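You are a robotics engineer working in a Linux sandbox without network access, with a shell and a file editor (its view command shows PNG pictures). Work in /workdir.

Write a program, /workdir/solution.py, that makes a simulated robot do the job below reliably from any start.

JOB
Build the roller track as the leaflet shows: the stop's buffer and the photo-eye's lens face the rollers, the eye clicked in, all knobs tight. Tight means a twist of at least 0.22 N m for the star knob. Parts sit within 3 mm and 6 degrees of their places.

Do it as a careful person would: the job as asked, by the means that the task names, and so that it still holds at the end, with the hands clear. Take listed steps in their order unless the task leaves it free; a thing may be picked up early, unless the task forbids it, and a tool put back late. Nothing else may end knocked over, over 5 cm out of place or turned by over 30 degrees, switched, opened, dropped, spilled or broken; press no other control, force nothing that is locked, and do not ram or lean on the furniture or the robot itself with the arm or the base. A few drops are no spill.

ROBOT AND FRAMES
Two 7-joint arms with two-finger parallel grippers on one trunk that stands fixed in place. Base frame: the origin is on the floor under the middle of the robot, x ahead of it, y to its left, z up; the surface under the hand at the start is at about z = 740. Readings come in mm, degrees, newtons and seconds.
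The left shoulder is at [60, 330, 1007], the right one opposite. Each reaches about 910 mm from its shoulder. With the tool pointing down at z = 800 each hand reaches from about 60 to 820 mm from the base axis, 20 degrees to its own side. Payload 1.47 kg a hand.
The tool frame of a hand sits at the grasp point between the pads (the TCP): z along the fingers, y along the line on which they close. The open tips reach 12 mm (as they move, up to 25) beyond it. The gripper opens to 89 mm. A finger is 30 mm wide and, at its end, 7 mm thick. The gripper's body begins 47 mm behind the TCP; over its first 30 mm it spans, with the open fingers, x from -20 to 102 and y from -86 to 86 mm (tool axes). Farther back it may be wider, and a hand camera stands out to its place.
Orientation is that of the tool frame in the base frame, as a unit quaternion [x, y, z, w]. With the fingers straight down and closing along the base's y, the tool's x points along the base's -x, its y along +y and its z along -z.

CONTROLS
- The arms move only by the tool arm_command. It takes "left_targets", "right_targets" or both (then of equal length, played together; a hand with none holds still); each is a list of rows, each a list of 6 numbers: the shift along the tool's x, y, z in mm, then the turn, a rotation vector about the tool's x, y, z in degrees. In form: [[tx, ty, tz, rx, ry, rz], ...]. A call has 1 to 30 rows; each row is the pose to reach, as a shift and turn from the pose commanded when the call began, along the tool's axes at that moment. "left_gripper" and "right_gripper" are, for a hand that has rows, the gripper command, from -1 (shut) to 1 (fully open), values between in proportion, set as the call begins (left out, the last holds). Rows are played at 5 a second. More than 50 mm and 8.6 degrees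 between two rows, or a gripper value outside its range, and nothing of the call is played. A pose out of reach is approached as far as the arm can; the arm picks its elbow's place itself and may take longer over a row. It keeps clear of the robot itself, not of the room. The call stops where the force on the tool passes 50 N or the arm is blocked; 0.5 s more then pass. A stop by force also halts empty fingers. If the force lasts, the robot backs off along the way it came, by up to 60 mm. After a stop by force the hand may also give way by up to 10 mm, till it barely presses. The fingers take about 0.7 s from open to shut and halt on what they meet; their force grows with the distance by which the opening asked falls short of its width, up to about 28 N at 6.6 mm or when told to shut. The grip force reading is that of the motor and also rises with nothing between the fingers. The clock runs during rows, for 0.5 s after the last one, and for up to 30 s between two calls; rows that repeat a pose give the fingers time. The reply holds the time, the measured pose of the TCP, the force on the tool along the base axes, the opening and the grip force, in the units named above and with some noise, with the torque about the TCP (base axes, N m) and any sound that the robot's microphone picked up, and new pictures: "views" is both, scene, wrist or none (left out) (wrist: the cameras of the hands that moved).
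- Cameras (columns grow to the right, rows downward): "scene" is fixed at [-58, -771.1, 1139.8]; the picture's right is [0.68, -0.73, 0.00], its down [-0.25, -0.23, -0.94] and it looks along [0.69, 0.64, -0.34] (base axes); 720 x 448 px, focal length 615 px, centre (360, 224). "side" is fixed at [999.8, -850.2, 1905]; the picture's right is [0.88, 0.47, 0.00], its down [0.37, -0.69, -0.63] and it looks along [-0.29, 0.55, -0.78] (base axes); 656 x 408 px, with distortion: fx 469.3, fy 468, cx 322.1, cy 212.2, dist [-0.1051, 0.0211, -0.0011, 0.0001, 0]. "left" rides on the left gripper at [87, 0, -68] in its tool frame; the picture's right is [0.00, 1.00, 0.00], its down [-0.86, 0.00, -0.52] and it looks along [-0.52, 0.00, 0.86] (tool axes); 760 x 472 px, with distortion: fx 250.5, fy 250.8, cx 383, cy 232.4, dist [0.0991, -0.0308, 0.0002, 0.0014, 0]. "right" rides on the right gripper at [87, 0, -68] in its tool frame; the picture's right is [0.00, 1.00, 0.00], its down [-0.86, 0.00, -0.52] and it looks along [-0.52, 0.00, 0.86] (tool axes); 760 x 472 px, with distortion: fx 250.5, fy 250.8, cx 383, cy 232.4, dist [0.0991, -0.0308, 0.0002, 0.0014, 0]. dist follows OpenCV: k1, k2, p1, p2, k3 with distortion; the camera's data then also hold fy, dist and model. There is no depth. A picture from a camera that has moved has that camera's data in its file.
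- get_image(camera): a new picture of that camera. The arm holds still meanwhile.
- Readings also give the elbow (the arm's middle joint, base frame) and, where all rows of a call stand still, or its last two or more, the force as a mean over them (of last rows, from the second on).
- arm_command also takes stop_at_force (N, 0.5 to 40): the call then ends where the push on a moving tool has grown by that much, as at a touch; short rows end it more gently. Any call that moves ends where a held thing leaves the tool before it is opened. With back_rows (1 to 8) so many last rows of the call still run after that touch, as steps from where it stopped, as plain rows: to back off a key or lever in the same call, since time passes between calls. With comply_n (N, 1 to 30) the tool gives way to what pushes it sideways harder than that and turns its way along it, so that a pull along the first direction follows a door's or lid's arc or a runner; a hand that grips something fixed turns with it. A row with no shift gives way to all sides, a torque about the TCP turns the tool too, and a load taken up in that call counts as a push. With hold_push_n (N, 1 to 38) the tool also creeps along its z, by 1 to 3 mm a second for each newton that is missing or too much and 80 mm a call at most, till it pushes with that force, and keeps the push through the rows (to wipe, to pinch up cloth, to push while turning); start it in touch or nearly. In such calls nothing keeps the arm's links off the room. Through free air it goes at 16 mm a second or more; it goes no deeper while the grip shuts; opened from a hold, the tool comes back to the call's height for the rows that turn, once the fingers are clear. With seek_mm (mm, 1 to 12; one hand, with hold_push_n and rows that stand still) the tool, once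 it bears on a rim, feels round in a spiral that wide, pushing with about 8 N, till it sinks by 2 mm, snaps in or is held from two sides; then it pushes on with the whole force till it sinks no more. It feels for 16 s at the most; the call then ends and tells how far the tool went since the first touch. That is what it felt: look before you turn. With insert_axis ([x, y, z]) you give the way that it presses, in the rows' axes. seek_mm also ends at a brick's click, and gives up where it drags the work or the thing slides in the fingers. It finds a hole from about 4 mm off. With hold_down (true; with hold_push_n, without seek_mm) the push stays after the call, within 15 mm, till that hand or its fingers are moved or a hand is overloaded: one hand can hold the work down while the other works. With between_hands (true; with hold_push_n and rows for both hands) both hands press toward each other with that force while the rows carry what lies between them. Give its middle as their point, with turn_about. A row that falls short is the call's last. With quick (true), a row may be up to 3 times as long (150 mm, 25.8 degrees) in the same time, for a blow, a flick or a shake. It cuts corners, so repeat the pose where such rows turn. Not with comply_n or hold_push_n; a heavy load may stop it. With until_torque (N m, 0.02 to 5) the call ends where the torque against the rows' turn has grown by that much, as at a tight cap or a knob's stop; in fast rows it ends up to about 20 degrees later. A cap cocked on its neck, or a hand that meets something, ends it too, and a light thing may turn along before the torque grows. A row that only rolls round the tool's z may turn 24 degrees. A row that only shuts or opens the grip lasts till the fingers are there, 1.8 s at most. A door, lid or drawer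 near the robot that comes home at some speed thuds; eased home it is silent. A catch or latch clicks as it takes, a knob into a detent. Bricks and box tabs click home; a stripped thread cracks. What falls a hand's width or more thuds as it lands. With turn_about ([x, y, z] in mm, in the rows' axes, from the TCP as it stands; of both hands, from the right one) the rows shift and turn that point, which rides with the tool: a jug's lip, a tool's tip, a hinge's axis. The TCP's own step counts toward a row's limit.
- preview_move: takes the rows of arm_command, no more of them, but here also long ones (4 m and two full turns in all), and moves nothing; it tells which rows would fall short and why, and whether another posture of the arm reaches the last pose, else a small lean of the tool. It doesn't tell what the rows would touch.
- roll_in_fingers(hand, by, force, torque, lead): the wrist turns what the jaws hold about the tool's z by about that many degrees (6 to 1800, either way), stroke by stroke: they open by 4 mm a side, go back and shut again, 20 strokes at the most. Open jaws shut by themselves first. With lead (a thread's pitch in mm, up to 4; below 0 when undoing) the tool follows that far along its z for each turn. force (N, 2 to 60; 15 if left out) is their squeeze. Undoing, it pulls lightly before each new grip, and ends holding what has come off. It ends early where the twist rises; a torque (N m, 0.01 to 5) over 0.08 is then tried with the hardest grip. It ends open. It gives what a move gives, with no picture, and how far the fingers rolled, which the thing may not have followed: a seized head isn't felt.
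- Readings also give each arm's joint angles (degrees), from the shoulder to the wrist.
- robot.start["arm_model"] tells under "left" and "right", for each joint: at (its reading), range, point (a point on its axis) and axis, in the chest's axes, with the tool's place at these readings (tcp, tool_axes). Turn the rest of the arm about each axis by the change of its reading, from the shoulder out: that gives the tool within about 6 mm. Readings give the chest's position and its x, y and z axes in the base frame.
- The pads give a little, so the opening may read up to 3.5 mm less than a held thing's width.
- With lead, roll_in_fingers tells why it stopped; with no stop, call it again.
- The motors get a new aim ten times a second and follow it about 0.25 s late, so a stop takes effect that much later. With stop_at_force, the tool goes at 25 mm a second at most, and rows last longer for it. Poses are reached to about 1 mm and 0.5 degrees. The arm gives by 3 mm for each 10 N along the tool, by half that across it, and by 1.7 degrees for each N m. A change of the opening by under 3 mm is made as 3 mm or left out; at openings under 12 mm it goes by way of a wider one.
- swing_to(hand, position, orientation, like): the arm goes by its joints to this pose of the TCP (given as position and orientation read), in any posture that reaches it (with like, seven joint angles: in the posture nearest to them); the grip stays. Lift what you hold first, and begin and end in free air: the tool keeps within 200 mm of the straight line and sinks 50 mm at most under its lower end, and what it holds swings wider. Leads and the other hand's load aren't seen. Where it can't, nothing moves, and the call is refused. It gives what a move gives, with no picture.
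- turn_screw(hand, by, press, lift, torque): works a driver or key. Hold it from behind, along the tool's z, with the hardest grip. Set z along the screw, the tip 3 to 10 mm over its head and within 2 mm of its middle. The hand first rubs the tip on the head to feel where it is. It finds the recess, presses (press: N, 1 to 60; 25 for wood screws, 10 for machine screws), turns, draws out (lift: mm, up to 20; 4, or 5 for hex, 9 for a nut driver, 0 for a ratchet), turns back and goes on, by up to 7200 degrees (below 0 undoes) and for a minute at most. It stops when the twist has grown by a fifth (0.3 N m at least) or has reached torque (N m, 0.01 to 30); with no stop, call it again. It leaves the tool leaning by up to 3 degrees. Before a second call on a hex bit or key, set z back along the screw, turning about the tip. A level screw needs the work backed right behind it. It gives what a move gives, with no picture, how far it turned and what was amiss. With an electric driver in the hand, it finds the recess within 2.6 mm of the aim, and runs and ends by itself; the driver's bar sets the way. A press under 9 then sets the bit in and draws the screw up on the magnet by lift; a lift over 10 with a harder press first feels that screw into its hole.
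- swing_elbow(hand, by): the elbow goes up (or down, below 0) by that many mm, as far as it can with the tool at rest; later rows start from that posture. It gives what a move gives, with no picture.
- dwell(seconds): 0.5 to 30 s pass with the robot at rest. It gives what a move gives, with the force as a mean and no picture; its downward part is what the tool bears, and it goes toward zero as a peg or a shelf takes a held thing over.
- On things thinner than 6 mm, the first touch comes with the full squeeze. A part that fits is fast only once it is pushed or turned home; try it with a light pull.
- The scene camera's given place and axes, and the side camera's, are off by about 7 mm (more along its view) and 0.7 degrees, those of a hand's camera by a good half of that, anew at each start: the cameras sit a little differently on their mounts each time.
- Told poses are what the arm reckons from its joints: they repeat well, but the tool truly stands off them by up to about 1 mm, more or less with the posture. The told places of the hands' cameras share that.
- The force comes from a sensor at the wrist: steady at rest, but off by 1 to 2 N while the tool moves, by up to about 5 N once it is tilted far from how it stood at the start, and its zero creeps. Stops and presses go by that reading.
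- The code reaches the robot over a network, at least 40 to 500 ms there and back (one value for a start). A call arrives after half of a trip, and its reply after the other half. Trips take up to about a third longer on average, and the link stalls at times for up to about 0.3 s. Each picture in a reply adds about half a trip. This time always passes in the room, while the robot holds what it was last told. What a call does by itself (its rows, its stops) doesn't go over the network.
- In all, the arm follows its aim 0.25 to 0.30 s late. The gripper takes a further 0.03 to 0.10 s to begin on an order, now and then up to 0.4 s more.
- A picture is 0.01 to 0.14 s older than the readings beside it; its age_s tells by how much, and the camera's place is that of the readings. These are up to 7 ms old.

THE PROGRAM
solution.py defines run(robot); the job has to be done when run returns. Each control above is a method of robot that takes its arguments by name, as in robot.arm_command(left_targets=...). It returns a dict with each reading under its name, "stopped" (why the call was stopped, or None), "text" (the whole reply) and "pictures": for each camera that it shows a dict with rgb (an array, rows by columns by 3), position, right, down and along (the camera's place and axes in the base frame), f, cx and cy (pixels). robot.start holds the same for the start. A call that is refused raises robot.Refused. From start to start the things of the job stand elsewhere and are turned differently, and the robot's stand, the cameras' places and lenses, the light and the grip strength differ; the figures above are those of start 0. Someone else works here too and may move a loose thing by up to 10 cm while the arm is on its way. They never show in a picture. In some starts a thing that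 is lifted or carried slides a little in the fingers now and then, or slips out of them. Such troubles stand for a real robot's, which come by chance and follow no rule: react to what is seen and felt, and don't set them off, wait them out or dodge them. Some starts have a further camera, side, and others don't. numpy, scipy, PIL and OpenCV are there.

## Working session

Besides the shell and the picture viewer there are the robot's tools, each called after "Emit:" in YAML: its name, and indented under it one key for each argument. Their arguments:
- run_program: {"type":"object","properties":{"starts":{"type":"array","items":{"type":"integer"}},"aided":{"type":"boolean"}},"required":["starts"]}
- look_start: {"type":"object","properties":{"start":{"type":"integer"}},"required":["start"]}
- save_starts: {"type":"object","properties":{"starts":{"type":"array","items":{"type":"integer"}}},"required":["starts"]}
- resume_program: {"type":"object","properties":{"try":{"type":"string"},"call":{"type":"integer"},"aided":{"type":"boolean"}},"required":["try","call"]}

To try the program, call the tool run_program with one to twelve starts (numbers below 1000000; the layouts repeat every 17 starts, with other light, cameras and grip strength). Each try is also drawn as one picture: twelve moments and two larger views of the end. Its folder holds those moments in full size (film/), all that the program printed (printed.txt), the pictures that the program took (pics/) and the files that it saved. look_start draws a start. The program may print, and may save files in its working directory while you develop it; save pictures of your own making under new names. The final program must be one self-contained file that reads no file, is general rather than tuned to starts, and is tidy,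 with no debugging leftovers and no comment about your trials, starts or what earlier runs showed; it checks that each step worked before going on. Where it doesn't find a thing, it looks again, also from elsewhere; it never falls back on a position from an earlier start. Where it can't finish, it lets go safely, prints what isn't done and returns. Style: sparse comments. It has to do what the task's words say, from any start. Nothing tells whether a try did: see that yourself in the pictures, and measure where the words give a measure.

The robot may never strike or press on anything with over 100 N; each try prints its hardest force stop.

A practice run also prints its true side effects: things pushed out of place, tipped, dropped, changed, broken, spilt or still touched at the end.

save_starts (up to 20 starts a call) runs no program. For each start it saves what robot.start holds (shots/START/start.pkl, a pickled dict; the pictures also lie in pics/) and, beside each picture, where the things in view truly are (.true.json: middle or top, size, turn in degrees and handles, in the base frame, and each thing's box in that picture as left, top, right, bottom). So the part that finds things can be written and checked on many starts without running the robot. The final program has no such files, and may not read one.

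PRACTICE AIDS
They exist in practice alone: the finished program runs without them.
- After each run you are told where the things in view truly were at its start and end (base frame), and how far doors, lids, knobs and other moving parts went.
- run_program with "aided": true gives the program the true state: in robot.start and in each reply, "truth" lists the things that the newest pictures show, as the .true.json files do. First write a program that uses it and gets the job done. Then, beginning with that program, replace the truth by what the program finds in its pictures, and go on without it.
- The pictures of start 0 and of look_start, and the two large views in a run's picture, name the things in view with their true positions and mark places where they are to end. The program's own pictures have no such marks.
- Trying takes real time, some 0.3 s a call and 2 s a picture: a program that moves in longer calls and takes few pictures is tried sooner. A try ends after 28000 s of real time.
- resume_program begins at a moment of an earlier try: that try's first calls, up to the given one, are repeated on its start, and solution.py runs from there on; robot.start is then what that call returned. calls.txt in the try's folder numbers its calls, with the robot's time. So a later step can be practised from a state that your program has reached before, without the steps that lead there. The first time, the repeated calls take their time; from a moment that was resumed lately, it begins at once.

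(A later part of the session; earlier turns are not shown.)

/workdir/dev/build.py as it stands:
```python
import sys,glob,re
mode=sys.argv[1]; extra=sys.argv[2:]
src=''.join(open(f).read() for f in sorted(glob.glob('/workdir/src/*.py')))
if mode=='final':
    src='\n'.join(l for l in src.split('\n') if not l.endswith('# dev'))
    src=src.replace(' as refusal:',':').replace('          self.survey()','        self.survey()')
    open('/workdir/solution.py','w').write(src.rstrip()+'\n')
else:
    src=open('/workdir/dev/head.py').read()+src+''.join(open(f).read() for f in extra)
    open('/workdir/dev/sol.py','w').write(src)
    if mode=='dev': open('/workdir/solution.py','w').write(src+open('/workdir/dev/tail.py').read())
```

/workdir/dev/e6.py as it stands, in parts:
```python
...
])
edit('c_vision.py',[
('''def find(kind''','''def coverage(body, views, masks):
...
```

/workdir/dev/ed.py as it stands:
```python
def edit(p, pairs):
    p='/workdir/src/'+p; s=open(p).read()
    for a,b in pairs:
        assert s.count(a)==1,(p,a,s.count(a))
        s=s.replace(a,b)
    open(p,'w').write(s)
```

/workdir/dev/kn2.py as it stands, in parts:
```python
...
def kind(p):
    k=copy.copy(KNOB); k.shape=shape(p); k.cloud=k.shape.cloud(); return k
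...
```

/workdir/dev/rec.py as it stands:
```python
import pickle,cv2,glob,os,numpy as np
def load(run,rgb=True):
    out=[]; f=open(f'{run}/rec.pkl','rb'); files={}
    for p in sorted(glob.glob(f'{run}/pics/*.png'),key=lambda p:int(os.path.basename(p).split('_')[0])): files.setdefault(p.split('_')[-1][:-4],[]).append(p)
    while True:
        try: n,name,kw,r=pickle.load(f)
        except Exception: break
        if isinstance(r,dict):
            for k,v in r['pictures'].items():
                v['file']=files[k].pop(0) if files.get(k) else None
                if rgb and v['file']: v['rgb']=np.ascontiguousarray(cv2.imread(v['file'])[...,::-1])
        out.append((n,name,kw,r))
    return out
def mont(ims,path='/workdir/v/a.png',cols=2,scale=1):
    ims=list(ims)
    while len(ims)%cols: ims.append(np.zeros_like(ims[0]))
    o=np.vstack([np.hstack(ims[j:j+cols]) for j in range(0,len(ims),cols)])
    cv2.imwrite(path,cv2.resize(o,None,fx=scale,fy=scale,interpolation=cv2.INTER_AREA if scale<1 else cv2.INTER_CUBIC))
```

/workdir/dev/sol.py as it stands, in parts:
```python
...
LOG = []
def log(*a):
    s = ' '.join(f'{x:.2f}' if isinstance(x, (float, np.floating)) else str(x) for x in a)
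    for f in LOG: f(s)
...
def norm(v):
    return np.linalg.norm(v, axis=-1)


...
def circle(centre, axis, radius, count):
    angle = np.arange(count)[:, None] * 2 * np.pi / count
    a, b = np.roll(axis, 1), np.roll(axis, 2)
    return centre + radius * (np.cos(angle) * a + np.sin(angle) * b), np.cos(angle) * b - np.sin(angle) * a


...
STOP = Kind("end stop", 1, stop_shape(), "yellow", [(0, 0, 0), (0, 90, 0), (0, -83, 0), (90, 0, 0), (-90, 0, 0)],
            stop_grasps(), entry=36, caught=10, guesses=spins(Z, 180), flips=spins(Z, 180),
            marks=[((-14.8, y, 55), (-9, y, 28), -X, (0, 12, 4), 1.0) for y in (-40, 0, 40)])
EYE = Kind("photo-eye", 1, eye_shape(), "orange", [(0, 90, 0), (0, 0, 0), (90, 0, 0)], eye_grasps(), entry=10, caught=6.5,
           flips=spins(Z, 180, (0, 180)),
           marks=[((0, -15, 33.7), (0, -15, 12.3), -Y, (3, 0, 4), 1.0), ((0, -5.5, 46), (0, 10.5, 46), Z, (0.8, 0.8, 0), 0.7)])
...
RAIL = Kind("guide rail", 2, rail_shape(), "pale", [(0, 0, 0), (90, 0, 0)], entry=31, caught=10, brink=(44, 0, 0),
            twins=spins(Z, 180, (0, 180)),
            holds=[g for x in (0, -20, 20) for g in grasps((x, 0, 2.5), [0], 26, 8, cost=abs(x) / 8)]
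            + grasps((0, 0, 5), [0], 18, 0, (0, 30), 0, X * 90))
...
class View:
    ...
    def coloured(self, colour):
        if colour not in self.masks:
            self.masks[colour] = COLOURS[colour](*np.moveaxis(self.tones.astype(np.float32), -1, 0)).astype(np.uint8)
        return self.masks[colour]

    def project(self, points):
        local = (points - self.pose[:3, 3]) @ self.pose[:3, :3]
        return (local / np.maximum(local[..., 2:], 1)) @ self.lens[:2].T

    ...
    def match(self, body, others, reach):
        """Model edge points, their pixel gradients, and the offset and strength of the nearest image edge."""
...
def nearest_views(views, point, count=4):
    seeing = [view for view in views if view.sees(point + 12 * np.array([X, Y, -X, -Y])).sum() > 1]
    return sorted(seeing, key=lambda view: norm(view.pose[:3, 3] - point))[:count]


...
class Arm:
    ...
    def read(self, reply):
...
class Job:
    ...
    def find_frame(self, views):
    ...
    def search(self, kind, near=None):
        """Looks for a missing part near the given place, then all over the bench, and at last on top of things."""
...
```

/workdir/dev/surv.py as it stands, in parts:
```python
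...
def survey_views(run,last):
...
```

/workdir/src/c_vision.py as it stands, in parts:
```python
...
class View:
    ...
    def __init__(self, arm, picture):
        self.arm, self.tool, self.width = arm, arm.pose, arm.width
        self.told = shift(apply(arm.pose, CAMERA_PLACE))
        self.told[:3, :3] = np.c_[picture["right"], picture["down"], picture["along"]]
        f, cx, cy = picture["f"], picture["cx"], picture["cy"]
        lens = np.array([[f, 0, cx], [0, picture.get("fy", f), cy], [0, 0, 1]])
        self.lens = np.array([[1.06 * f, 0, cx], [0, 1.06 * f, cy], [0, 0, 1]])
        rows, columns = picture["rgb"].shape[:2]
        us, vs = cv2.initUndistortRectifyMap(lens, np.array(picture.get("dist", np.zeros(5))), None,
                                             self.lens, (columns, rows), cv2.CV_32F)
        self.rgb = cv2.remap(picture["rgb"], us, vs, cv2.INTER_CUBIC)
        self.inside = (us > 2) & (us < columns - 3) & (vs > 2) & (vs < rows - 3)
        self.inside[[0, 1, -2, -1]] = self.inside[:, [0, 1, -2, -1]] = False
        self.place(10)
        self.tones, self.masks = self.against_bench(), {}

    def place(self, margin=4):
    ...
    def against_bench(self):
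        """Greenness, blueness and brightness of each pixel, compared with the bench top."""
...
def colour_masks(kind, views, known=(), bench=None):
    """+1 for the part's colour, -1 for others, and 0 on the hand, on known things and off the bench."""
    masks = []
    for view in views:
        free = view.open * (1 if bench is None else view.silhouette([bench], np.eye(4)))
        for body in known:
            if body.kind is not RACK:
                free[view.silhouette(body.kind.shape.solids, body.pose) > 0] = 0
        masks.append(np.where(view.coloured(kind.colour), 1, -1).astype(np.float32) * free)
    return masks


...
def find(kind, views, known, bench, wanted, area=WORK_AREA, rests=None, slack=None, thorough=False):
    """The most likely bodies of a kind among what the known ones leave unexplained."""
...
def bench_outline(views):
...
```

Emit:
run_program:
  starts: [161,162,163,164,165,166,167,168]

```text
start 161: the program ran to its end; ended at 1405 s after 655 calls; force stops 0; side effects: none; picture: runs/019_start161/film.png
truly, at the start (base frame, mm): track frame middle [582.0, -11.0, 802.0], turned -89.0 degrees; steel roller middle [513.0, 328.0, 770.0], turned -7.0 degrees; rubber roller middle [720.0, 304.0, 762.0], turned -100.0 degrees; steel roller middle [394.0, 343.0, 770.0], turned -7.0 degrees; steel roller middle [573.0, 321.0, 770.0], turned -7.0 degrees; steel roller middle [454.0, 336.0, 770.0], turned -7.0 degrees; end stop middle [396.0, 15.0, 773.0], turned 165.0 degrees; guide rail middle [565.0, -237.0, 749.0], turned -4.0 degrees; spacer middle [368.0, -113.0, 756.0], turned -101.0 degrees; spacer middle [558.0, -429.0, 756.0], turned 131.0 degrees; guide rail middle [609.0, -348.0, 749.0], turned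 -175.0 degrees; spacer middle [406.0, -551.0, 756.0], turned -129.0 degrees; spacer middle [646.0, -427.0, 756.0], turned 150.0 degrees; photo-eye middle [502.0, -484.0, 750.0], turned 7.0 degrees; star knob middle [598.0, -519.0, 755.0], turned -41.0 degrees; star knob middle [431.0, -323.0, 755.0], turned 140.0 degrees
truly, at the end (base frame, mm): track frame middle [582.0, -11.0, 802.0], turned -89.0 degrees; steel roller middle [558.0, 128.0, 793.0], turned -89.0 degrees; rubber roller middle [557.0, 68.0, 793.0], turned -89.0 degrees; steel roller middle [560.0, -51.0, 793.0], turned -89.0 degrees; steel roller middle [559.0, -112.0, 793.0], turned -89.0 degrees; steel roller middle [559.0, 9.0, 793.0], turned 91.0 degrees; end stop middle [560.0, -161.0, 799.0], turned -90.0 degrees; guide rail middle [469.0, 7.0, 843.0], turned 91.0 degrees; spacer middle [648.0, 99.0, 818.0], turned -116.0 degrees; spacer middle [468.0, 98.0, 818.0], turned 140.0 degrees; guide rail middle [649.0, 9.0, 843.0], turned -90.0 degrees; spacer middle [469.0, -83.0, 818.0], turned -104.0 degrees; spacer middle [650.0, -81.0, 818.0], turned 166.0 degrees; photo-eye middle [688.0, -128.0, 813.0], turned -89.0 degrees; star knob middle [649.0, -81.0, 867.0], turned -34.0 degrees; star knob middle [469.0, -82.0, 867.0], turned 145.0 degrees
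10 the fingers missed the spacer
10 the spacer slipped out
11 the guide rail slipped out
12 the guide rail slipped out

start 162: the program ran to its end; ended at 1216 s after 533 calls; force stops 0; side effects: none; picture: runs/019_start162/film.png
truly, at the start (base frame, mm): track frame middle [524.0, 120.0, 802.0], turned -89.0 degrees; steel roller middle [471.0, 473.0, 770.0], turned 1.0 degrees; rubber roller middle [668.0, 516.0, 759.0], turned 160.0 degrees; steel roller middle [351.0, 472.0, 770.0], turned 1.0 degrees; steel roller middle [531.0, 474.0, 770.0], turned 1.0 degrees; steel roller middle [411.0, 473.0, 770.0], turned 1.0 degrees; end stop middle [330.0, 198.0, 773.0], turned 15.0 degrees; guide rail middle [453.0, -127.0, 749.0], turned 8.0 degrees; spacer middle [383.0, -271.0, 756.0], turned -165.0 degrees; spacer middle [547.0, -403.0, 756.0], turned -113.0 degrees; guide rail middle [462.0, -210.0, 749.0], turned -9.0 degrees; spacer middle [732.0, -406.0, 756.0], turned -148.0 degrees; spacer middle [327.0, -322.0, 756.0], turned 19.0 degrees; photo-eye middle [576.0, -285.0, 750.0], turned -8.0 degrees; star knob middle [404.0, -332.0, 755.0], turned -158.0 degrees; star knob middle [472.0, -316.0, 755.0], turned 101.0 degrees
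truly, at the end (base frame, mm): track frame middle [523.0, 120.0, 802.0], turned -89.0 degrees; steel roller middle [500.0, 139.0, 793.0], turned -89.0 degrees; rubber roller middle [498.0, 199.0, 793.0], turned 91.0 degrees; steel roller middle [502.0, 19.0, 793.0], turned -89.0 degrees; steel roller middle [498.0, 260.0, 793.0], turned -89.0 degrees; steel roller middle [501.0, 79.0, 793.0], turned -89.0 degrees; end stop middle [502.0, -30.0, 799.0], turned -89.0 degrees; guide rail middle [410.0, 139.0, 843.0], turned 91.0 degrees; spacer middle [591.0, 52.0, 818.0], turned -148.0 degrees; spacer middle [408.0, 228.0, 818.0], turned -68.0 degrees; guide rail middle [590.0, 141.0, 843.0], turned -89.0 degrees; spacer middle [588.0, 231.0, 818.0], turned -102.0 degrees; spacer middle [412.0, 47.0, 818.0], turned -40.0 degrees; photo-eye middle [630.0, 4.0, 813.0], turned -88.0 degrees; star knob middle [411.0, 48.0, 867.0], turned -124.0 degrees; star knob middle [408.0, 228.0, 867.0], turned 141.0 degrees

start 163: the program ran to its end; ended at 1194 s after 564 calls; force stops 0; side effects: none; picture: runs/019_start163/film.png
truly, at the start (base frame, mm): track frame middle [546.0, -73.0, 802.0], turned -95.0 degrees; steel roller middle [417.0, 227.0, 759.0], turned -3.0 degrees; rubber roller middle [727.0, 280.0, 770.0], turned -8.0 degrees; steel roller middle [489.0, 314.0, 770.0], turned -8.0 degrees; steel roller middle [667.0, 288.0, 770.0], turned -8.0 degrees; steel roller middle [549.0, 306.0, 770.0], turned -8.0 degrees; end stop middle [379.0, -50.0, 773.0], turned 0.0 degrees; guide rail middle [499.0, -284.0, 749.0], turned 1.0 degrees; spacer middle [339.0, -129.0, 756.0], turned 111.0 degrees; spacer middle [471.0, -571.0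, 756.0], turned 128.0 degrees; guide rail middle [513.0, -347.0, 749.0], turned 3.0 degrees; spacer middle [774.0, -388.0, 756.0], turned 91.0 degrees; spacer middle [401.0, -590.0, 756.0], turned -135.0 degrees; photo-eye middle [492.0, -465.0, 750.0], turned -66.0 degrees; star knob middle [627.0, -560.0, 755.0], turned -110.0 degrees; star knob middle [605.0, -450.0, 755.0], turned 108.0 degrees
truly, at the end (base frame, mm): track frame middle [546.0, -73.0, 802.0], turned -95.0 degrees; steel roller middle [534.0, 68.0, 793.0], turned -95.0 degrees; rubber roller middle [529.0, 9.0, 793.0], turned -95.0 degrees; steel roller middle [520.0, -111.0, 793.0], turned -95.0 degrees; steel roller middle [514.0, -171.0, 793.0], turned -95.0 degrees; steel roller middle [524.0, -52.0, 793.0], turned -95.0 degrees; end stop middle [510.0, -220.0, 799.0], turned -95.0 degrees; guide rail middle [436.0, -44.0, 843.0], turned 85.0 degrees; spacer middle [623.0, 30.0, 818.0], turned 150.0 degrees; spacer middle [607.0, -150.0, 818.0], turned 139.0 degrees; guide rail middle [614.0, -59.0, 843.0], turned 85.0 degrees; spacer middle [444.0, 46.0, 818.0], turned 71.0 degrees; spacer middle [427.0, -133.0, 818.0], turned -125.0 degrees; photo-eye middle [639.0, -201.0, 813.0], turned -95.0 degrees; star knob middle [606.0, -149.0, 867.0], turned -94.0 degrees; star knob middle [622.0, 30.0, 867.0], turned 142.0 degrees
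6 the hand did not get there

start 164: the program ran to its end; ended at 1321 s after 564 calls; force stops 0; side effects: none; picture: runs/019_start164/film.png
truly, at the start (base frame, mm): track frame middle [609.0, 79.0, 802.0], turned -91.0 degrees; steel roller middle [555.0, 385.0, 770.0], turned 4.0 degrees; rubber roller middle [806.0, 440.0, 759.0], turned 165.0 degrees; steel roller middle [436.0, 377.0, 770.0], turned 4.0 degrees; steel roller middle [615.0, 389.0, 770.0], turned 4.0 degrees; steel roller middle [496.0, 381.0, 770.0], turned 4.0 degrees; end stop middle [453.0, 120.0, 773.0], turned 179.0 degrees; guide rail middle [534.0, -166.0, 749.0], turned 176.0 degrees; spacer middle [634.0, -412.0, 756.0], turned -161.0 degrees; spacer middle [456.0, -371.0, 756.0], turned -98.0 degrees; guide rail middle [570.0, -249.0, 749.0], turned 0.0 degrees; spacer middle [843.0, -233.0, 756.0], turned 141.0 degrees; spacer middle [411.0, -300.0, 756.0], turned -102.0 degrees; photo-eye middle [720.0, -145.0, 750.0], turned 86.0 degrees; star knob middle [731.0, -427.0, 755.0], turned -1.0 degrees; star knob middle [572.0, -325.0, 755.0], turned 80.0 degrees
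truly, at the end (base frame, mm): track frame middle [609.0, 79.0, 802.0], turned -91.0 degrees; steel roller middle [585.0, 39.0, 793.0], turned -91.0 degrees; rubber roller middle [587.0, 159.0, 793.0], turned -91.0 degrees; steel roller middle [589.0, 219.0, 793.0], turned -91.0 degrees; steel roller middle [584.0, -20.0, 793.0], turned -91.0 degrees; steel roller middle [587.0, 99.0, 793.0], turned 89.0 degrees; end stop middle [583.0, -70.0, 799.0], turned -91.0 degrees; guide rail middle [676.0, 97.0, 843.0], turned 89.0 degrees; spacer middle [675.0, 7.0, 818.0], turned -131.0 degrees; spacer middle [495.0, 11.0, 818.0], turned -38.0 degrees; guide rail middle [497.0, 101.0, 843.0], turned 89.0 degrees; spacer middle [678.0, 188.0, 818.0], turned -161.0 degrees; spacer middle [498.0, 191.0, 818.0], turned -88.0 degrees; photo-eye middle [711.0, -41.0, 813.0], turned -91.0 degrees; star knob middle [678.0, 187.0, 867.0], turned 34.0 degrees; star knob middle [498.0, 191.0, 867.0], turned 100.0 degrees

start 165: the program ran to its end; ended at 2018 s after 649 calls; force stops 0; side effects: none; picture: runs/019_start165/film.png
truly, at the start (base frame, mm): track frame middle [538.0, 120.0, 802.0], turned -85.0 degrees; steel roller middle [599.0, 437.0, 770.0], turned 5.0 degrees; rubber roller middle [795.0, 512.0, 759.0], turned 173.0 degrees; steel roller middle [479.0, 425.0, 770.0], turned 5.0 degrees; steel roller middle [658.0, 442.0, 770.0], turned 5.0 degrees; steel roller middle [539.0, 431.0, 770.0], turned 5.0 degrees; end stop middle [350.0, 83.0, 773.0], turned 5.0 degrees; guide rail middle [466.0, -109.0, 749.0], turned 5.0 degrees; spacer middle [352.0, -49.0, 756.0], turned 113.0 degrees; spacer middle [300.0, -184.0, 756.0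], turned -37.0 degrees; guide rail middle [474.0, -187.0, 749.0], turned -3.0 degrees; spacer middle [298.0, -21.0, 756.0], turned -133.0 degrees; spacer middle [655.0, -110.0, 756.0], turned -123.0 degrees; photo-eye middle [555.0, -429.0, 750.0], turned -12.0 degrees; star knob middle [368.0, -406.0, 755.0], turned 73.0 degrees; star knob middle [444.0, -342.0, 755.0], turned 46.0 degrees
truly, at the end (base frame, mm): track frame middle [538.0, 120.0, 802.0], turned -85.0 degrees; steel roller middle [513.0, 139.0, 793.0], turned -85.0 degrees; rubber roller middle [508.0, 198.0, 793.0], turned -85.0 degrees; steel roller middle [523.0, 19.0, 793.0], turned -85.0 degrees; steel roller middle [504.0, 258.0, 793.0], turned -85.0 degrees; steel roller middle [518.0, 78.0, 793.0], turned -85.0 degrees; end stop middle [527.0, -30.0, 799.0], turned -85.0 degrees; guide rail middle [656.0, -375.0, 749.0], turned 0.0 degrees; spacer middle [352.0, -49.0, 756.0], turned 113.0 degrees; spacer middle [300.0, -184.0, 756.0], turned -37.0 degrees; guide rail middle [474.0, -187.0, 749.0], turned -3.0 degrees; spacer middle [298.0, -21.0, 756.0], turned -133.0 degrees; spacer middle [655.0, -110.0, 756.0], turned -123.0 degrees; photo-eye middle [555.0, -429.0, 750.0], turned -12.0 degrees; star knob middle [368.0, -406.0, 755.0], turned 73.0 degrees; star knob middle [444.0, -342.0, 755.0], turned 46.0 degrees
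6 no photo-eye was found
6 no photo-eye was found
6 no photo-eye was found
6 no photo-eye was found
6 no photo-eye was found
6 no photo-eye was found
6 no photo-eye was found
6 no photo-eye was found
6 no photo-eye was found
6 no photo-eye was found
Stopped, as no photo-eye was found. Not done: photo-eye, spacer, spacer, spacer, spacer, guide rail, guide rail, star knob, star knob, star knob, star knob

start 166: the program ran to its end; ended at 1518 s after 656 calls; force stops 0; side effects: none; picture: runs/019_start166/film.png
truly, at the start (base frame, mm): track frame middle [640.0, 131.0, 802.0], turned -91.0 degrees; steel roller middle [561.0, 455.0, 770.0], turned -4.0 degrees; rubber roller middle [761.0, 381.0, 762.0], turned 76.0 degrees; steel roller middle [442.0, 463.0, 770.0], turned -4.0 degrees; steel roller middle [621.0, 451.0, 770.0], turned -4.0 degrees; steel roller middle [809.0, 487.0, 759.0], turned 150.0 degrees; end stop middle [427.0, 142.0, 773.0], turned 3.0 degrees; guide rail middle [631.0, -87.0, 749.0], turned 3.0 degrees; spacer middle [678.0, -250.0, 756.0], turned -77.0 degrees; spacer middle [608.0, -385.0, 756.0], turned -96.0 degrees; guide rail middle [569.0, -174.0, 749.0], turned -15.0 degrees; spacer middle [405.0, -228.0, 756.0], turned 124.0 degrees; spacer middle [780.0, -190.0, 756.0], turned -61.0 degrees; photo-eye middle [686.0, -441.0, 750.0], turned 46.0 degrees; star knob middle [430.0, -49.0, 755.0], turned 74.0 degrees; star knob middle [735.0, -262.0, 755.0], turned 166.0 degrees
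truly, at the end (base frame, mm): track frame middle [640.0, 131.0, 802.0], turned -91.0 degrees; steel roller middle [620.0, 271.0, 793.0], turned -91.0 degrees; rubber roller middle [618.0, 211.0, 793.0], turned 89.0 degrees; steel roller middle [616.0, 32.0, 793.0], turned -91.0 degrees; steel roller middle [617.0, 151.0, 793.0], turned -91.0 degrees; steel roller middle [616.0, 92.0, 793.0], turned 89.0 degrees; end stop middle [613.0, -17.0, 799.0], turned -91.0 degrees; guide rail middle [527.0, 154.0, 843.0], turned 88.0 degrees; spacer middle [529.0, 244.0, 818.0], turned 1.0 degrees; spacer middle [526.0, 64.0, 818.0], turned -99.0 degrees; guide rail middle [707.0, 151.0, 843.0], turned -91.0 degrees; spacer middle [709.0, 239.0, 818.0], turned 168.0 degrees; spacer middle [705.0, 61.0, 818.0], turned -17.0 degrees; photo-eye middle [742.0, 11.0, 813.0], turned -91.0 degrees; star knob middle [709.0, 240.0, 867.0], turned 97.0 degrees; star knob middle [705.0, 60.0, 867.0], turned 174.0 degrees
9 the spacer has slid too far in the fingers
9 the place is not free

start 167: the program ran to its end; ended at 1351 s after 678 calls; force stops 0; side effects: none; picture: runs/019_start167/film.png
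truly, at the start (base frame, mm): track frame middle [664.0, 111.0, 802.0], turned -85.0 degrees; steel roller middle [650.0, 470.0, 770.0], turned 22.0 degrees; rubber roller middle [761.0, 515.0, 770.0], turned 22.0 degrees; steel roller middle [539.0, 425.0, 770.0], turned 22.0 degrees; steel roller middle [705.0, 493.0, 770.0], turned 22.0 degrees; steel roller middle [594.0, 448.0, 770.0], turned 22.0 degrees; end stop middle [469.0, 96.0, 773.0], turned 2.0 degrees; guide rail middle [689.0, -123.0, 749.0], turned 5.0 degrees; spacer middle [473.0, -77.0, 756.0], turned 69.0 degrees; spacer middle [468.0, -381.0, 756.0], turned -30.0 degrees; guide rail middle [660.0, -199.0, 749.0], turned -2.0 degrees; spacer middle [607.0, -246.0, 756.0], turned -174.0 degrees; spacer middle [898.0, -346.0, 756.0], turned 18.0 degrees; photo-eye middle [905.0, -189.0, 750.0], turned 147.0 degrees; star knob middle [457.0, -239.0, 755.0], turned -172.0 degrees; star knob middle [602.0, -378.0, 755.0], turned -15.0 degrees
truly, at the end (base frame, mm): track frame middle [663.0, 112.0, 802.0], turned -85.0 degrees; steel roller middle [637.0, 130.0, 793.0], turned 95.0 degrees; rubber roller middle [632.0, 189.0, 793.0], turned 95.0 degrees; steel roller middle [649.0, 10.0, 793.0], turned 95.0 degrees; steel roller middle [626.0, 249.0, 793.0], turned 95.0 degrees; steel roller middle [643.0, 70.0, 793.0], turned 95.0 degrees; end stop middle [654.0, -39.0, 799.0], turned -85.0 degrees; guide rail middle [549.0, 122.0, 843.0], turned 95.0 degrees; spacer middle [720.0, 228.0, 818.0], turned 113.0 degrees; spacer middle [557.0, 32.0, 818.0], turned -9.0 degrees; guide rail middle [727.0, 137.0, 843.0], turned -85.0 degrees; spacer middle [540.0, 211.0, 818.0], turned -156.0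 degrees; spacer middle [736.0, 48.0, 818.0], turned 23.0 degrees; photo-eye middle [778.0, 4.0, 813.0], turned -85.0 degrees; star knob middle [719.0, 228.0, 867.0], turned -116.0 degrees; star knob middle [540.0, 211.0, 867.0], turned 1.0 degrees
14 the hand did not get there

start 168: the program ran to its end; ended at 1320 s after 631 calls; force stops 0; side effects: none; picture: runs/019_start168/film.png
truly, at the start (base frame, mm): track frame middle [615.0, 120.0, 802.0], turned -82.0 degrees; steel roller middle [651.0, 436.0, 770.0], turned 0.0 degrees; rubber roller middle [860.0, 420.0, 762.0], turned -74.0 degrees; steel roller middle [531.0, 435.0, 770.0], turned 0.0 degrees; steel roller middle [711.0, 436.0, 770.0], turned 0.0 degrees; steel roller middle [591.0, 435.0, 770.0], turned 0.0 degrees; end stop middle [412.0, 150.0, 773.0], turned 6.0 degrees; guide rail middle [592.0, -150.0, 749.0], turned -1.0 degrees; spacer middle [772.0, -173.0, 756.0], turned 170.0 degrees; spacer middle [594.0, -92.0, 756.0], turned -97.0 degrees; guide rail middle [564.0, -196.0, 749.0], turned 1.0 degrees; spacer middle [769.0, -281.0, 756.0], turned 115.0 degrees; spacer middle [514.0, -309.0, 756.0], turned 168.0 degrees; photo-eye middle [738.0, -334.0, 750.0], turned -102.0 degrees; star knob middle [638.0, -413.0, 755.0], turned -116.0 degrees; star knob middle [598.0, -288.0, 755.0], turned 52.0 degrees
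truly, at the end (base frame, mm): track frame middle [615.0, 120.0, 802.0], turned -82.0 degrees; steel roller middle [589.0, 137.0, 793.0], turned -82.0 degrees; rubber roller middle [580.0, 195.0, 793.0], turned -82.0 degrees; steel roller middle [606.0, 18.0, 793.0], turned -82.0 degrees; steel roller middle [572.0, 255.0, 793.0], turned -82.0 degrees; steel roller middle [598.0, 77.0, 793.0], turned -82.0 degrees; end stop middle [613.0, -31.0, 799.0], turned -82.0 degrees; guide rail middle [678.0, 149.0, 843.0], turned -82.0 degrees; spacer middle [691.0, 60.0, 818.0], turned 177.0 degrees; spacer middle [666.0, 238.0, 818.0], turned -23.0 degrees; guide rail middle [500.0, 124.0, 843.0], turned 98.0 degrees; spacer middle [487.0, 213.0, 818.0], turned 115.0 degrees; spacer middle [512.0, 34.0, 818.0], turned -125.0 degrees; photo-eye middle [735.0, 17.0, 813.0], turned -82.0 degrees; star knob middle [665.0, 238.0, 867.0], turned -42.0 degrees; star knob middle [690.0, 60.0, 867.0], turned 68.0 degrees
3 the rubber roller is no longer between the fingers
3 the rubber roller cannot be gripped
6 the photo-eye has slid too far in the fingers
```

```bash
cd /workdir; grep "photo-eye" runs/019_start165/log.txt | head -12 | sed 's/  */ /g' | cut -c1-150; cd dev; python3 build.py lib; cat > t18.py <<'E'
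from surv import *
import re
name=sys.argv[1]; P=np.array(eval(sys.argv[2]),float); run='/workdir/runs/'+name
m=re.search(r'\[(\d+) \d+\] frame 0',open(run+'/log.txt').read())
j,views=survey_views(run,int(m[1])); j.find_frame(views)
ims=[]
for v in nearest_views(views,P,4):
    u,w=v.project(P).astype(int); t=v.tones[w-3:w+4,u-3:u+4].astype(float).reshape(-1,3)
    print(v.arm.name,v.arm.bench_tone,(u,w),np.median(t,0),'rgb',v.rgb[w,u],{c:int(v.coloured(c)[w-3:w+4,u-3:u+4].sum()) for c in('orange','red','yellow','wood')})
    im=v.rgb[...,::-1].copy(); im[v.coloured('orange')>0]=(255,0,255); cv2.circle(im,(int(u),int(w)),30,(255,255,0)); ims.append(im)
mont(ims)
E
python3 t18.py 019_start165 555,-429,755
```

```text
[168 396] ? photo-eye [ 554.39 -428.85 750.08] up -0.00 hunch -0.46 fit 0.90
[168 396] ? photo-eye [ 370.45 -176.86 763. ] up 1.00 hunch -0.06 fit 0.50
[168 396] ? photo-eye [ 557.22 -374.2 763. ] up 1.00 hunch -0.21 fit 0.33
[168 396] ? photo-eye [ 554.43 -428.69 750.72] up -0.01 hunch -0.46 fit 0.92
[168 396] ? photo-eye [ 370.91 -177.82 765.26] up 0.98 hunch -0.03 fit 0.56
[168 396] ? photo-eye [ 556.96 -379.03 763.39] up 1.00 hunch -0.12 fit 0.41
[168 396] search photo-eye nothing
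[176 426] ? photo-eye [630.99 2.97 750. ] up -0.00 hunch -0.02 fit 0.00
[176 426] ? photo-eye [ 442.78 -377.81 750.01] up 0.00 hunch -0.14 fit 0.29
[176 426] ? photo-eye [408.32 280.89 750.01] up -0.00 hunch -0.02 fit 0.00
[176 426] ? photo-eye [404.16 283.85 755. ] up 0.00 hunch -0.03 fit 0.21
[176 426] ? photo-eye [557.37 147.02 755. ] up -0.00 hunch -0.10 fit 0.14
right [ 0.3  -0.03  4.91] (np.int64(407), np.int64(197)) [-0.29 -0.23  0.32] rgb [254 254 195] {'orange': 0, 'red': 0, 'yellow': 0, 'wood': 0}
right [ 0.3  -0.03  4.91] (np.int64(406), np.int64(356)) [-0.48 -0.43  0.44] rgb [254 208 131] {'orange': 36, 'red': 0, 'yellow': 0, 'wood': 49}
right [ 0.3  -0.03  4.91] (np.int64(408), np.int64(37)) [-0.3  -0.11  0.41] rgb [255 254 220] {'orange': 0, 'red': 0, 'yellow': 0, 'wood': 0}
right [ 0.3  -0.03  4.91] (np.int64(646), np.int64(263)) [-0.37 -0.26  0.46] rgb [254 234 175] {'orange': 0, 'red': 0, 'yellow': 0, 'wood': 49}
```

View /workdir/v/a.png

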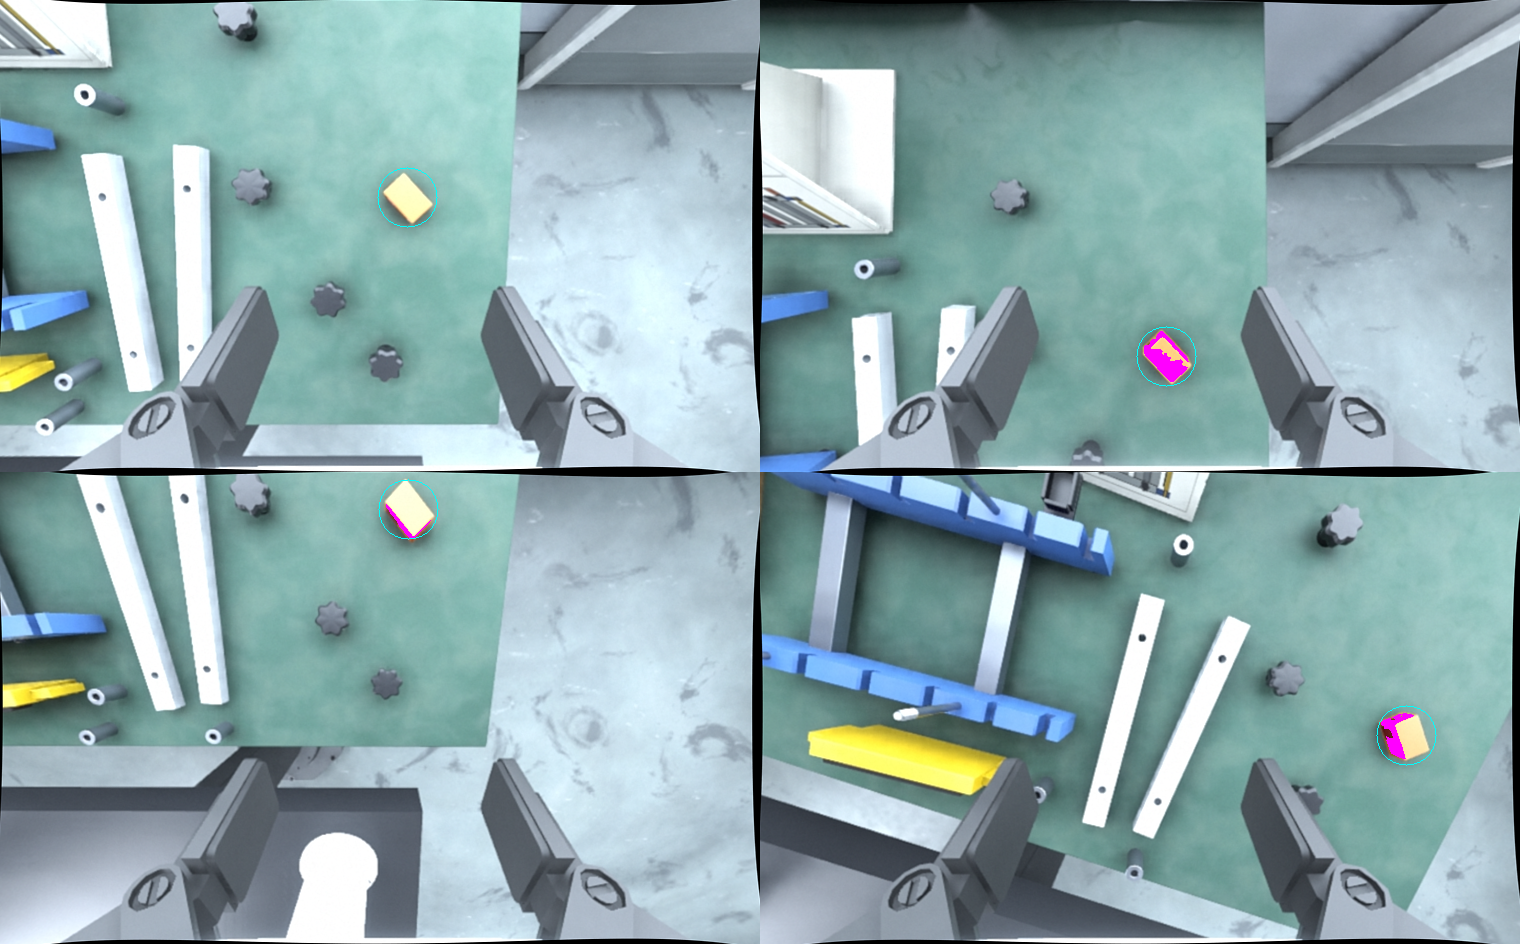

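Emit:
save_starts:
  starts: [1000,1001,1002,1003,1004,1005,1006,1007,1008,1009,1010,1011,1012,1013,1014,1015,1016,1017,1018,165]

```text
shots/1000: start.pkl, pics/000_scene.true.json, pics/000_right.true.json, pics/000_left.true.json, pics/000_side.true.json
shots/1001: start.pkl, pics/000_scene.true.json, pics/000_right.true.json, pics/000_left.true.json, pics/000_side.true.json
shots/1002: start.pkl, pics/000_scene.true.json, pics/000_right.true.json, pics/000_left.true.json, pics/000_side.true.json
shots/1003: start.pkl, pics/000_scene.true.json, pics/000_right.true.json, pics/000_left.true.json, pics/000_side.true.json
shots/1004: start.pkl, pics/000_scene.true.json, pics/000_right.true.json, pics/000_left.true.json, pics/000_side.true.json
shots/1005: start.pkl, pics/000_scene.true.json, pics/000_right.true.json, pics/000_left.true.json, pics/000_side.true.json
shots/1006: start.pkl, pics/000_scene.true.json, pics/000_right.true.json, pics/000_left.true.json, pics/000_side.true.json
shots/1007: start.pkl, pics/000_scene.true.json, pics/000_right.true.json, pics/000_left.true.json, pics/000_side.true.json
shots/1008: start.pkl, pics/000_scene.true.json, pics/000_right.true.json, pics/000_left.true.json, pics/000_side.true.json
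shots/1009: start.pkl, pics/000_scene.true.json, pics/000_right.true.json, pics/000_left.true.json, pics/000_side.true.json
shots/1010: start.pkl, pics/000_scene.true.json, pics/000_right.true.json, pics/000_left.true.json, pics/000_side.true.json
shots/1011: start.pkl, pics/000_scene.true.json, pics/000_right.true.json, pics/000_left.true.json, pics/000_side.true.json
shots/1012: start.pkl, pics/000_scene.true.json, pics/000_right.true.json, pics/000_left.true.json, pics/000_side.true.json
shots/1013: start.pkl, pics/000_scene.true.json, pics/000_right.true.json, pics/000_left.true.json, pics/000_side.true.json
shots/1014: start.pkl, pics/000_scene.true.json, pics/000_right.true.json, pics/000_left.true.json, pics/000_side.true.json
shots/1015: start.pkl, pics/000_scene.true.json, pics/000_right.true.json, pics/000_left.true.json, pics/000_side.true.json
shots/1016: start.pkl, pics/000_scene.true.json, pics/000_right.true.json, pics/000_left.true.json, pics/000_side.true.json
shots/1017: start.pkl, pics/000_scene.true.json, pics/000_right.true.json, pics/000_left.true.json, pics/000_side.true.json
shots/1018: start.pkl, pics/000_scene.true.json, pics/000_right.true.json, pics/000_left.true.json, pics/000_side.true.json
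shots/165: start.pkl, pics/000_scene.true.json, pics/000_right.true.json, pics/000_left.true.json, pics/000_side.true.json
```

```bash
cd /workdir; ls shots | tr '\n' ' '; ls shots/165/pics; python3 -c "
import json; d=json.load(open('shots/165/pics/000_right.true.json')); print(type(d), str(d)[:700])"
```

```text
0 1 10 1000 1001 1002 1003 1004 1005 1006 1007 1008 1009 1010 1011 1012 1013 1014 1015 1016 1017 1018 11 12 13 14 15 16 165 2 3 4 5 6 7 8 9 000_left.json
000_left.png
000_left.true.json
000_right.json
000_right.png
000_right.true.json
000_scene.json
000_scene.png
000_scene.true.json
000_side.json
000_side.png
000_side.true.json
<class 'dict'> {'time_s': 0.0, 'things': [{'name': 'track frame', 'centre': [538.0, 120.0, 802.0], 'size': [340.0, 247.0, 125.0], 'yaw': -85.0, 'tilt': 0, 'foot_top_z': [740.0, 865.0], 'box': [438, 117, 800, 311]}, {'name': 'steel roller', 'centre': [599.0, 437.0, 770.0], 'size': [37.0, 198.0, 37.0], 'yaw': 5.0, 'tilt': 0, 'foot_top_z': [751.0, 789.0], 'box': [697, 241, 822, 274]}, {'name': 'rubber roller', 'centre': [795.0, 512.0, 759.0], 'size': [37.0, 198.0, 37.0], 'yaw': 173.0, 'tilt': 86, 'foot_top_z': [739.0, 779.0], 'box': [673, 323, 770, 350]}, {'name': 'steel roller', 'centre': [479.0, 425.0, 770.0], 'size': [37.0, 198.0, 37.0], 'yaw': 5.0, 'tilt': 0, 'foot_top_z': [751.0, 789.0], 'box': [741, 162
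```

```bash
cd /workdir/dev; cat > light.py <<'E'
from off import *
import sys,json
def stat(f):
    im=cv2.imread(f)[...,::-1].astype(np.float32); L=np.log(cv2.GaussianBlur(im,(0,0),.8)+4); g=L[...,1]-L[...,0]; b=L[...,2]-L[...,1]
    m=(g>.17)&(np.abs(b+.04)<.1); m[400:]=0
    if m.sum()<3000: return (m.sum(),0,0,0,0,0,0)
    hp=(im[...,1]-cv2.GaussianBlur(im[...,1],(0,0),1.2)); e=cv2.erode(m.astype(np.uint8),np.ones((7,7)))>0
    return (m.sum(),np.median(g[m]),np.median(b[m]),np.median(L[...,1][m]),np.percentile(L[...,1][m],95),(im.max(2)>250).mean(),hp[e].std())
rows=[]
for d in glob.glob('/workdir/shots/*'):
    for c in('left','right'): rows.append((os.path.basename(d)+c[0],)+stat(f'{d}/pics/000_{c}.png'))
done=set()
for d in sorted(glob.glob('/workdir/runs/0*')):
    k=d.split('start')[1]
    if k in done or os.path.exists('/workdir/shots/'+k): continue
    done.add(k)
    for c in('left','right'):
        f=sorted(glob.glob(f'{d}/pics/000_{c}.png'))
        if f: rows.append(('r'+k+c[0],)+stat(f[0]))
print(len(rows))
for i,n in enumerate('count g b light light95 clipped grain'.split()):
    s=sorted(rows,key=lambda r:r[i+1]); f=lambda r:f'{r[0]}:{r[i+1]:.2f}' if i else f'{r[0]}:{r[1]}'
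    print(n,'med %.2f'%s[len(s)//2][i+1],'| low',*map(f,s[:6]),'| high',*map(f,s[-7:]))
print([r for r in rows if r[0].startswith('165')])
E
python3 light.py
```

```text
216
count med 119004.00 | low 14r:48679 r159r:51028 r167r:73712 3r:77149 r37r:80081 r130r:80953 | high r161r:167602 r34l:168211 12l:168453 r111r:171062 1002r:171422 1013l:172362 r162r:177180
g med 0.29 | low r50l:0.22 1001l:0.23 r78r:0.23 3r:0.23 1017l:0.23 1007l:0.23 | high r48r:0.34 r37r:0.34 r73l:0.35 r119r:0.35 13l:0.38 r135r:0.38 r129r:0.42
b med -0.03 | low 1001l:-0.12 r156r:-0.10 r141r:-0.09 8r:-0.09 r141l:-0.09 r120l:-0.08 | high r146l:0.01 r73l:0.01 r164r:0.02 r37r:0.02 r129r:0.03 13l:0.04 r135r:0.04
light med 4.95 | low r157l:4.58 3l:4.65 r157r:4.66 r103r:4.70 12r:4.75 1012r:4.76 | high r121l:5.11 r75l:5.12 r19r:5.12 r159l:5.13 r119l:5.13 r47r:5.14 r153l:5.15
light95 med 5.14 | low 3l:4.84 r157l:4.84 r157r:4.85 12r:4.91 1012r:4.92 r103r:4.94 | high r19r:5.30 r37l:5.31 r119l:5.31 r75l:5.32 r47r:5.32 6r:5.32 r153l:5.34
clipped med 0.04 | low 3l:0.00 5r:0.00 1016r:0.00 9r:0.00 1005l:0.00 1008l:0.00 | high r47r:0.15 r146l:0.16 r135l:0.16 r135r:0.17 r155l:0.17 r154r:0.18 r19r:0.19
grain med 1.34 | low r19l:0.62 1002r:0.69 r157l:0.71 r131l:0.74 1004r:0.76 1015r:0.76 | high r71r:2.08 r167l:2.10 r153r:2.12 r71l:2.15 1018l:2.25 r109l:2.29 3r:2.45
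[('165l', np.int64(166342), np.float32(0.29810166), np.float32(-0.018332005), np.float32(4.8981247), np.float32(5.167402), np.float64(0.031626338090990185), np.float32(0.95999366)), ('165r', np.int64(159790), np.float32(0.29179597), np.float32(-0.029714346), np.float32(5.082593), np.float32(5.2869525), np.float64(0.11221844335414809), np.float32(0.9515))]
```

```bash
cd /workdir; cat > dev/margin.py <<'E'
import re,glob,os,collections,sys
import numpy as np
T=collections.defaultdict(list); F=collections.defaultdict(list)
for run in sorted(glob.glob(sys.argv[1])):
    name=os.path.basename(run).replace('_start','-'); cand=[]; have=[]
    for l in open(run+'/log.txt'):
        m=re.match(r'\[(\d+) \d+\]\s+\? (.*?) \[(.*?)\] up (\S+) hunch (\S+) fit (\S+)',l)
        if m: cand.append((m[2],np.array(m[3].split(),float),float(m[5]),float(m[6]),int(m[1])))
        m=re.match(r'\[(\d+) \d+\] have (.*?) \[(.*?)\]',l)
        if m: have.append((m[2],np.array(m[3].split(),float)))
        if '] move' in l or '] aside' in l: break
    for k,p in have:
        c=[x for x in cand if x[0]==k and np.linalg.norm(x[1]-p)<12]
        if c:
            x=max(c,key=lambda x:x[3]+x[2]/2); T[k].append((round(min(x[3]-max(.42,.85-x[2]),x[2]-.22),2),name,x[2],x[3]))
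    for x in cand:
        if not any(k==x[0] and np.linalg.norm(x[1]-p)<25 for k,p in have): F[x[0]].append((x[3],x[2],name))
for k in T:
    print(k,len(T[k]),'median hunch %.2f fit %.2f'%tuple(np.median([t[2:] for t in T[k]],0))); print('   weakest',*[f'{t[1]}(h{t[2]},f{t[3]})' for t in sorted(T[k])[:5]]); print('   false  ',*[f'{t[2]}(h{t[1]},f{t[0]})' for t in sorted(F[k])[::-1][:5]])
E
python3 dev/margin.py 'runs/01[2-9]_*'; grep -l "\] have" runs/01[2-9]_*/log.txt | while read f; do grep -m1 "\] have" $f | sed 's/\[\([0-9]*\).*/\1/'; done | sort -n | uniq -c | tr '\n' ';'
```

```text
leaflet 20 median hunch 0.32 fit 0.90
   weakest 018-159(h0.29,f0.89) 019-167(h0.29,f0.78) 019-168(h0.29,f0.91) 017-144(h0.3,f0.89) 018-157(h0.3,f0.91)
   false   019-166(h0.29,f0.35) 019-167(h0.28,f0.35) 018-153(h0.3,f0.34) 018-154(h0.28,f0.32) 017-138(h0.28,f0.32)
roller rack 20 median hunch 0.40 fit 0.74
   weakest 018-157(h0.35,f0.74) 019-162(h0.35,f0.8) 019-168(h0.35,f0.74) 018-154(h0.36,f0.73) 019-165(h0.36,f0.79)
   false   019-163(h0.38,f0.63) 019-163(h0.37,f0.56) 018-153(h0.36,f0.55) 019-165(h0.33,f0.55) 017-136(h0.35,f0.54)
rubber roller 20 median hunch 0.65 fit 0.87
   weakest 018-158(h0.64,f0.72) 017-138(h0.53,f0.86) 018-155(h0.53,f0.89) 019-167(h0.6,f0.78) 017-136(h0.63,f0.86)
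   false  
steel roller 80 median hunch 0.68 fit 0.73
   weakest 018-157(h0.44,f0.46) 018-157(h0.52,f0.52) 018-157(h0.39,f0.59) 018-157(h0.64,f0.61) 017-138(h0.7,f0.62)
   false   019-164(h0.5,f0.37) 018-160(h0.4,f0.37) 018-160(h0.36,f0.37) 019-163(h0.53,f0.34) 018-160(h0.33,f0.33)
end stop 20 median hunch 0.48 fit 0.85
   weakest 017-144(h0.3,f0.87) 019-161(h0.3,f0.84) 018-155(h0.41,f0.85) 019-164(h0.41,f0.83) 017-138(h0.42,f0.83)
   false   017-136(h0.22,f0.19)
guide rail 40 median hunch 0.71 fit 0.91
   weakest 019-167(h0.69,f0.78) 018-156(h0.77,f0.81) 019-161(h0.75,f0.81) 019-168(h0.62,f0.93) 017-138(h0.76,f0.83)
   false   018-157(h0.36,f0.27)
photo-eye 19 median hunch 0.79 fit 0.82
   weakest 019-162(h0.78,f0.72) 018-159(h0.69,f0.76) 018-157(h0.72,f0.78) 019-167(h0.66,f0.78) 019-168(h0.83,f0.78)
   false  
star knob 80 median hunch 0.66 fit 0.75
   weakest 019-161(h0.64,f0.53) 019-161(h0.64,f0.54) 018-158(h0.7,f0.59) 019-167(h0.66,f0.6) 018-158(h0.66,f0.61)
   false   017-146(h0.27,f0.32) 017-146(h0.45,f0.27) 018-157(h0.34,f0.26) 018-160(h0.41,f0.25) 019-161(h0.5,f0.23)
spacer 80 median hunch 0.70 fit 0.81
   weakest 019-163(h0.4,f0.84) 019-167(h0.77,f0.62) 018-157(h0.69,f0.63) 019-164(h0.77,f0.64) 019-167(h0.72,f0.64)
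   false   018-157(h0.37,f0.44) 019-166(h0.26,f0.39) 019-161(h0.36,f0.28) 019-167(h0.34,f0.26) 019-162(h0.34,f0.24)
     51 33;      2 41;      3 50;
```

```bash
cd /workdir; python3 - <<'E'
import re,glob,os
out=[]
for run in sorted(glob.glob('runs/01[7-9]_*')):
    for l in open(run+'/log.txt'):
        m=re.match(r'\[(\d+) \d+\]\s+\? (.*?) \[(.*?)\] up (\S+) hunch (\S+) fit (\S+)',l)
        if m and float(m[6])>0.6 and float(m[6])<=0.85-float(m[5]) and not ('165' in run and '55' in m[3][:4]): out.append((float(m[6]),float(m[5]),m[2],os.path.basename(run),m[1],re.sub(' +',' ',m[3])))
print(len(out))
for o in sorted(out)[::-1][:16]: print(*o)
E
cd dev; python3 - <<'E'
from ed import edit
edit('c_vision.py',[('''        self.tones, self.masks = self.against_bench(), {}
''','''        self.tones, self.masks, self.glare = self.against_bench(), {}, self.rgb.max(2) > 248
'''),
('''0 on the hand, on known things and off the bench."""''','''0 in glare, on the hand, on known things and off the bench."""'''),
('''        masks.append(np.where(view.coloured(kind.colour), 1, -1).astype(np.float32) * free)
''','''        masks.append(np.where(view.coloured(kind.colour), 1, view.glare - 1.0).astype(np.float32) * free)
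''')])
E
python3 build.py lib; python3 - <<'E'
from surv import *
import re
run='/workdir/runs/019_start165'
j,views=survey_views(run,33); j.find_frame(views)
LOG[:]=[lambda s: print(s) if '?' in s else None]
j.bench=bench_outline(views)
for k in (STOP,RAIL): j.bodies+=find(k,views,j.bodies,j.bench,k.count,rests=k.rests[:1])
print('plain'); find(EYE,views,j.bodies,j.bench,1,rests=EYE.rests[:1]); print('thorough'); find(EYE,views[-3:],j.bodies,j.bench,1,thorough=True)
E
```

```text
13
0.68 -0.66 photo-eye 019_start165 201 461.79 440.51 763.36
0.66 -0.65 photo-eye 019_start165 322 461.87 441.23 763.61
0.66 -0.65 photo-eye 019_start165 322 461.83 441.39 763. 
0.66 -0.66 photo-eye 019_start165 201 461.65 440.62 763. 
0.64 -0.01 spacer 017_start144 481  786.42 -392.06 763.72
0.64 -0.13 photo-eye 019_start165 614 458.65 129.46 756.33
0.64 -0.63 photo-eye 019_start165 517 461.14 446.36 763.67
0.64 -0.65 photo-eye 019_start165 517 461.45 444.16 763. 
0.64 -0.74 photo-eye 019_start165 419 456.27 446.44 763. 
0.63 -0.14 spacer 017_start144 450  560.68 -442.56 750. 
0.63 -0.73 photo-eye 019_start165 419 456.21 446.76 763.3 
0.62 -0.07 spacer 017_start144 657 470.43 -13.16 808.25
0.61 -0.03 photo-eye 019_start165 353  357.95 -174.21 764.81
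   ? end stop [349.69  83.01 773.01] up 1.00 hunch 0.45 fit 0.87
   ? guide rail [ 465.55 -108.73  749.04] up 1.00 hunch 0.70 fit 0.87
   ? guide rail [ 474.13 -186.95  749.06] up 1.00 hunch 0.66 fit 0.88
   ? guide rail [701.12 170.19 749.  ] up 1.00 hunch 0.48 fit 0.39
   ? guide rail [700.61 132.68 749.  ] up 1.00 hunch 0.47 fit 0.38
   ? guide rail [700.75  84.68 749.  ] up 1.00 hunch 0.45 fit 0.40
plain
   ? photo-eye [ 554.47 -428.73  750.09] up 0.00 hunch 0.72 fit 0.89
thorough
   ? photo-eye [633.62  -1.24 750.  ] up -0.00 hunch -0.02 fit 0.08
   ? photo-eye [ 360.54 -114.52  763.  ] up 1.00 hunch -0.03 fit 0.31
   ? photo-eye [ 404.61 -110.8   763.  ] up 1.00 hunch -0.00 fit 0.30
   ? photo-eye [657.03  11.52 763.  ] up 1.00 hunch -0.06 fit 0.08
   ? photo-eye [817.05  46.29 763.  ] up 1.00 hunch -0.19 fit 0.23
```

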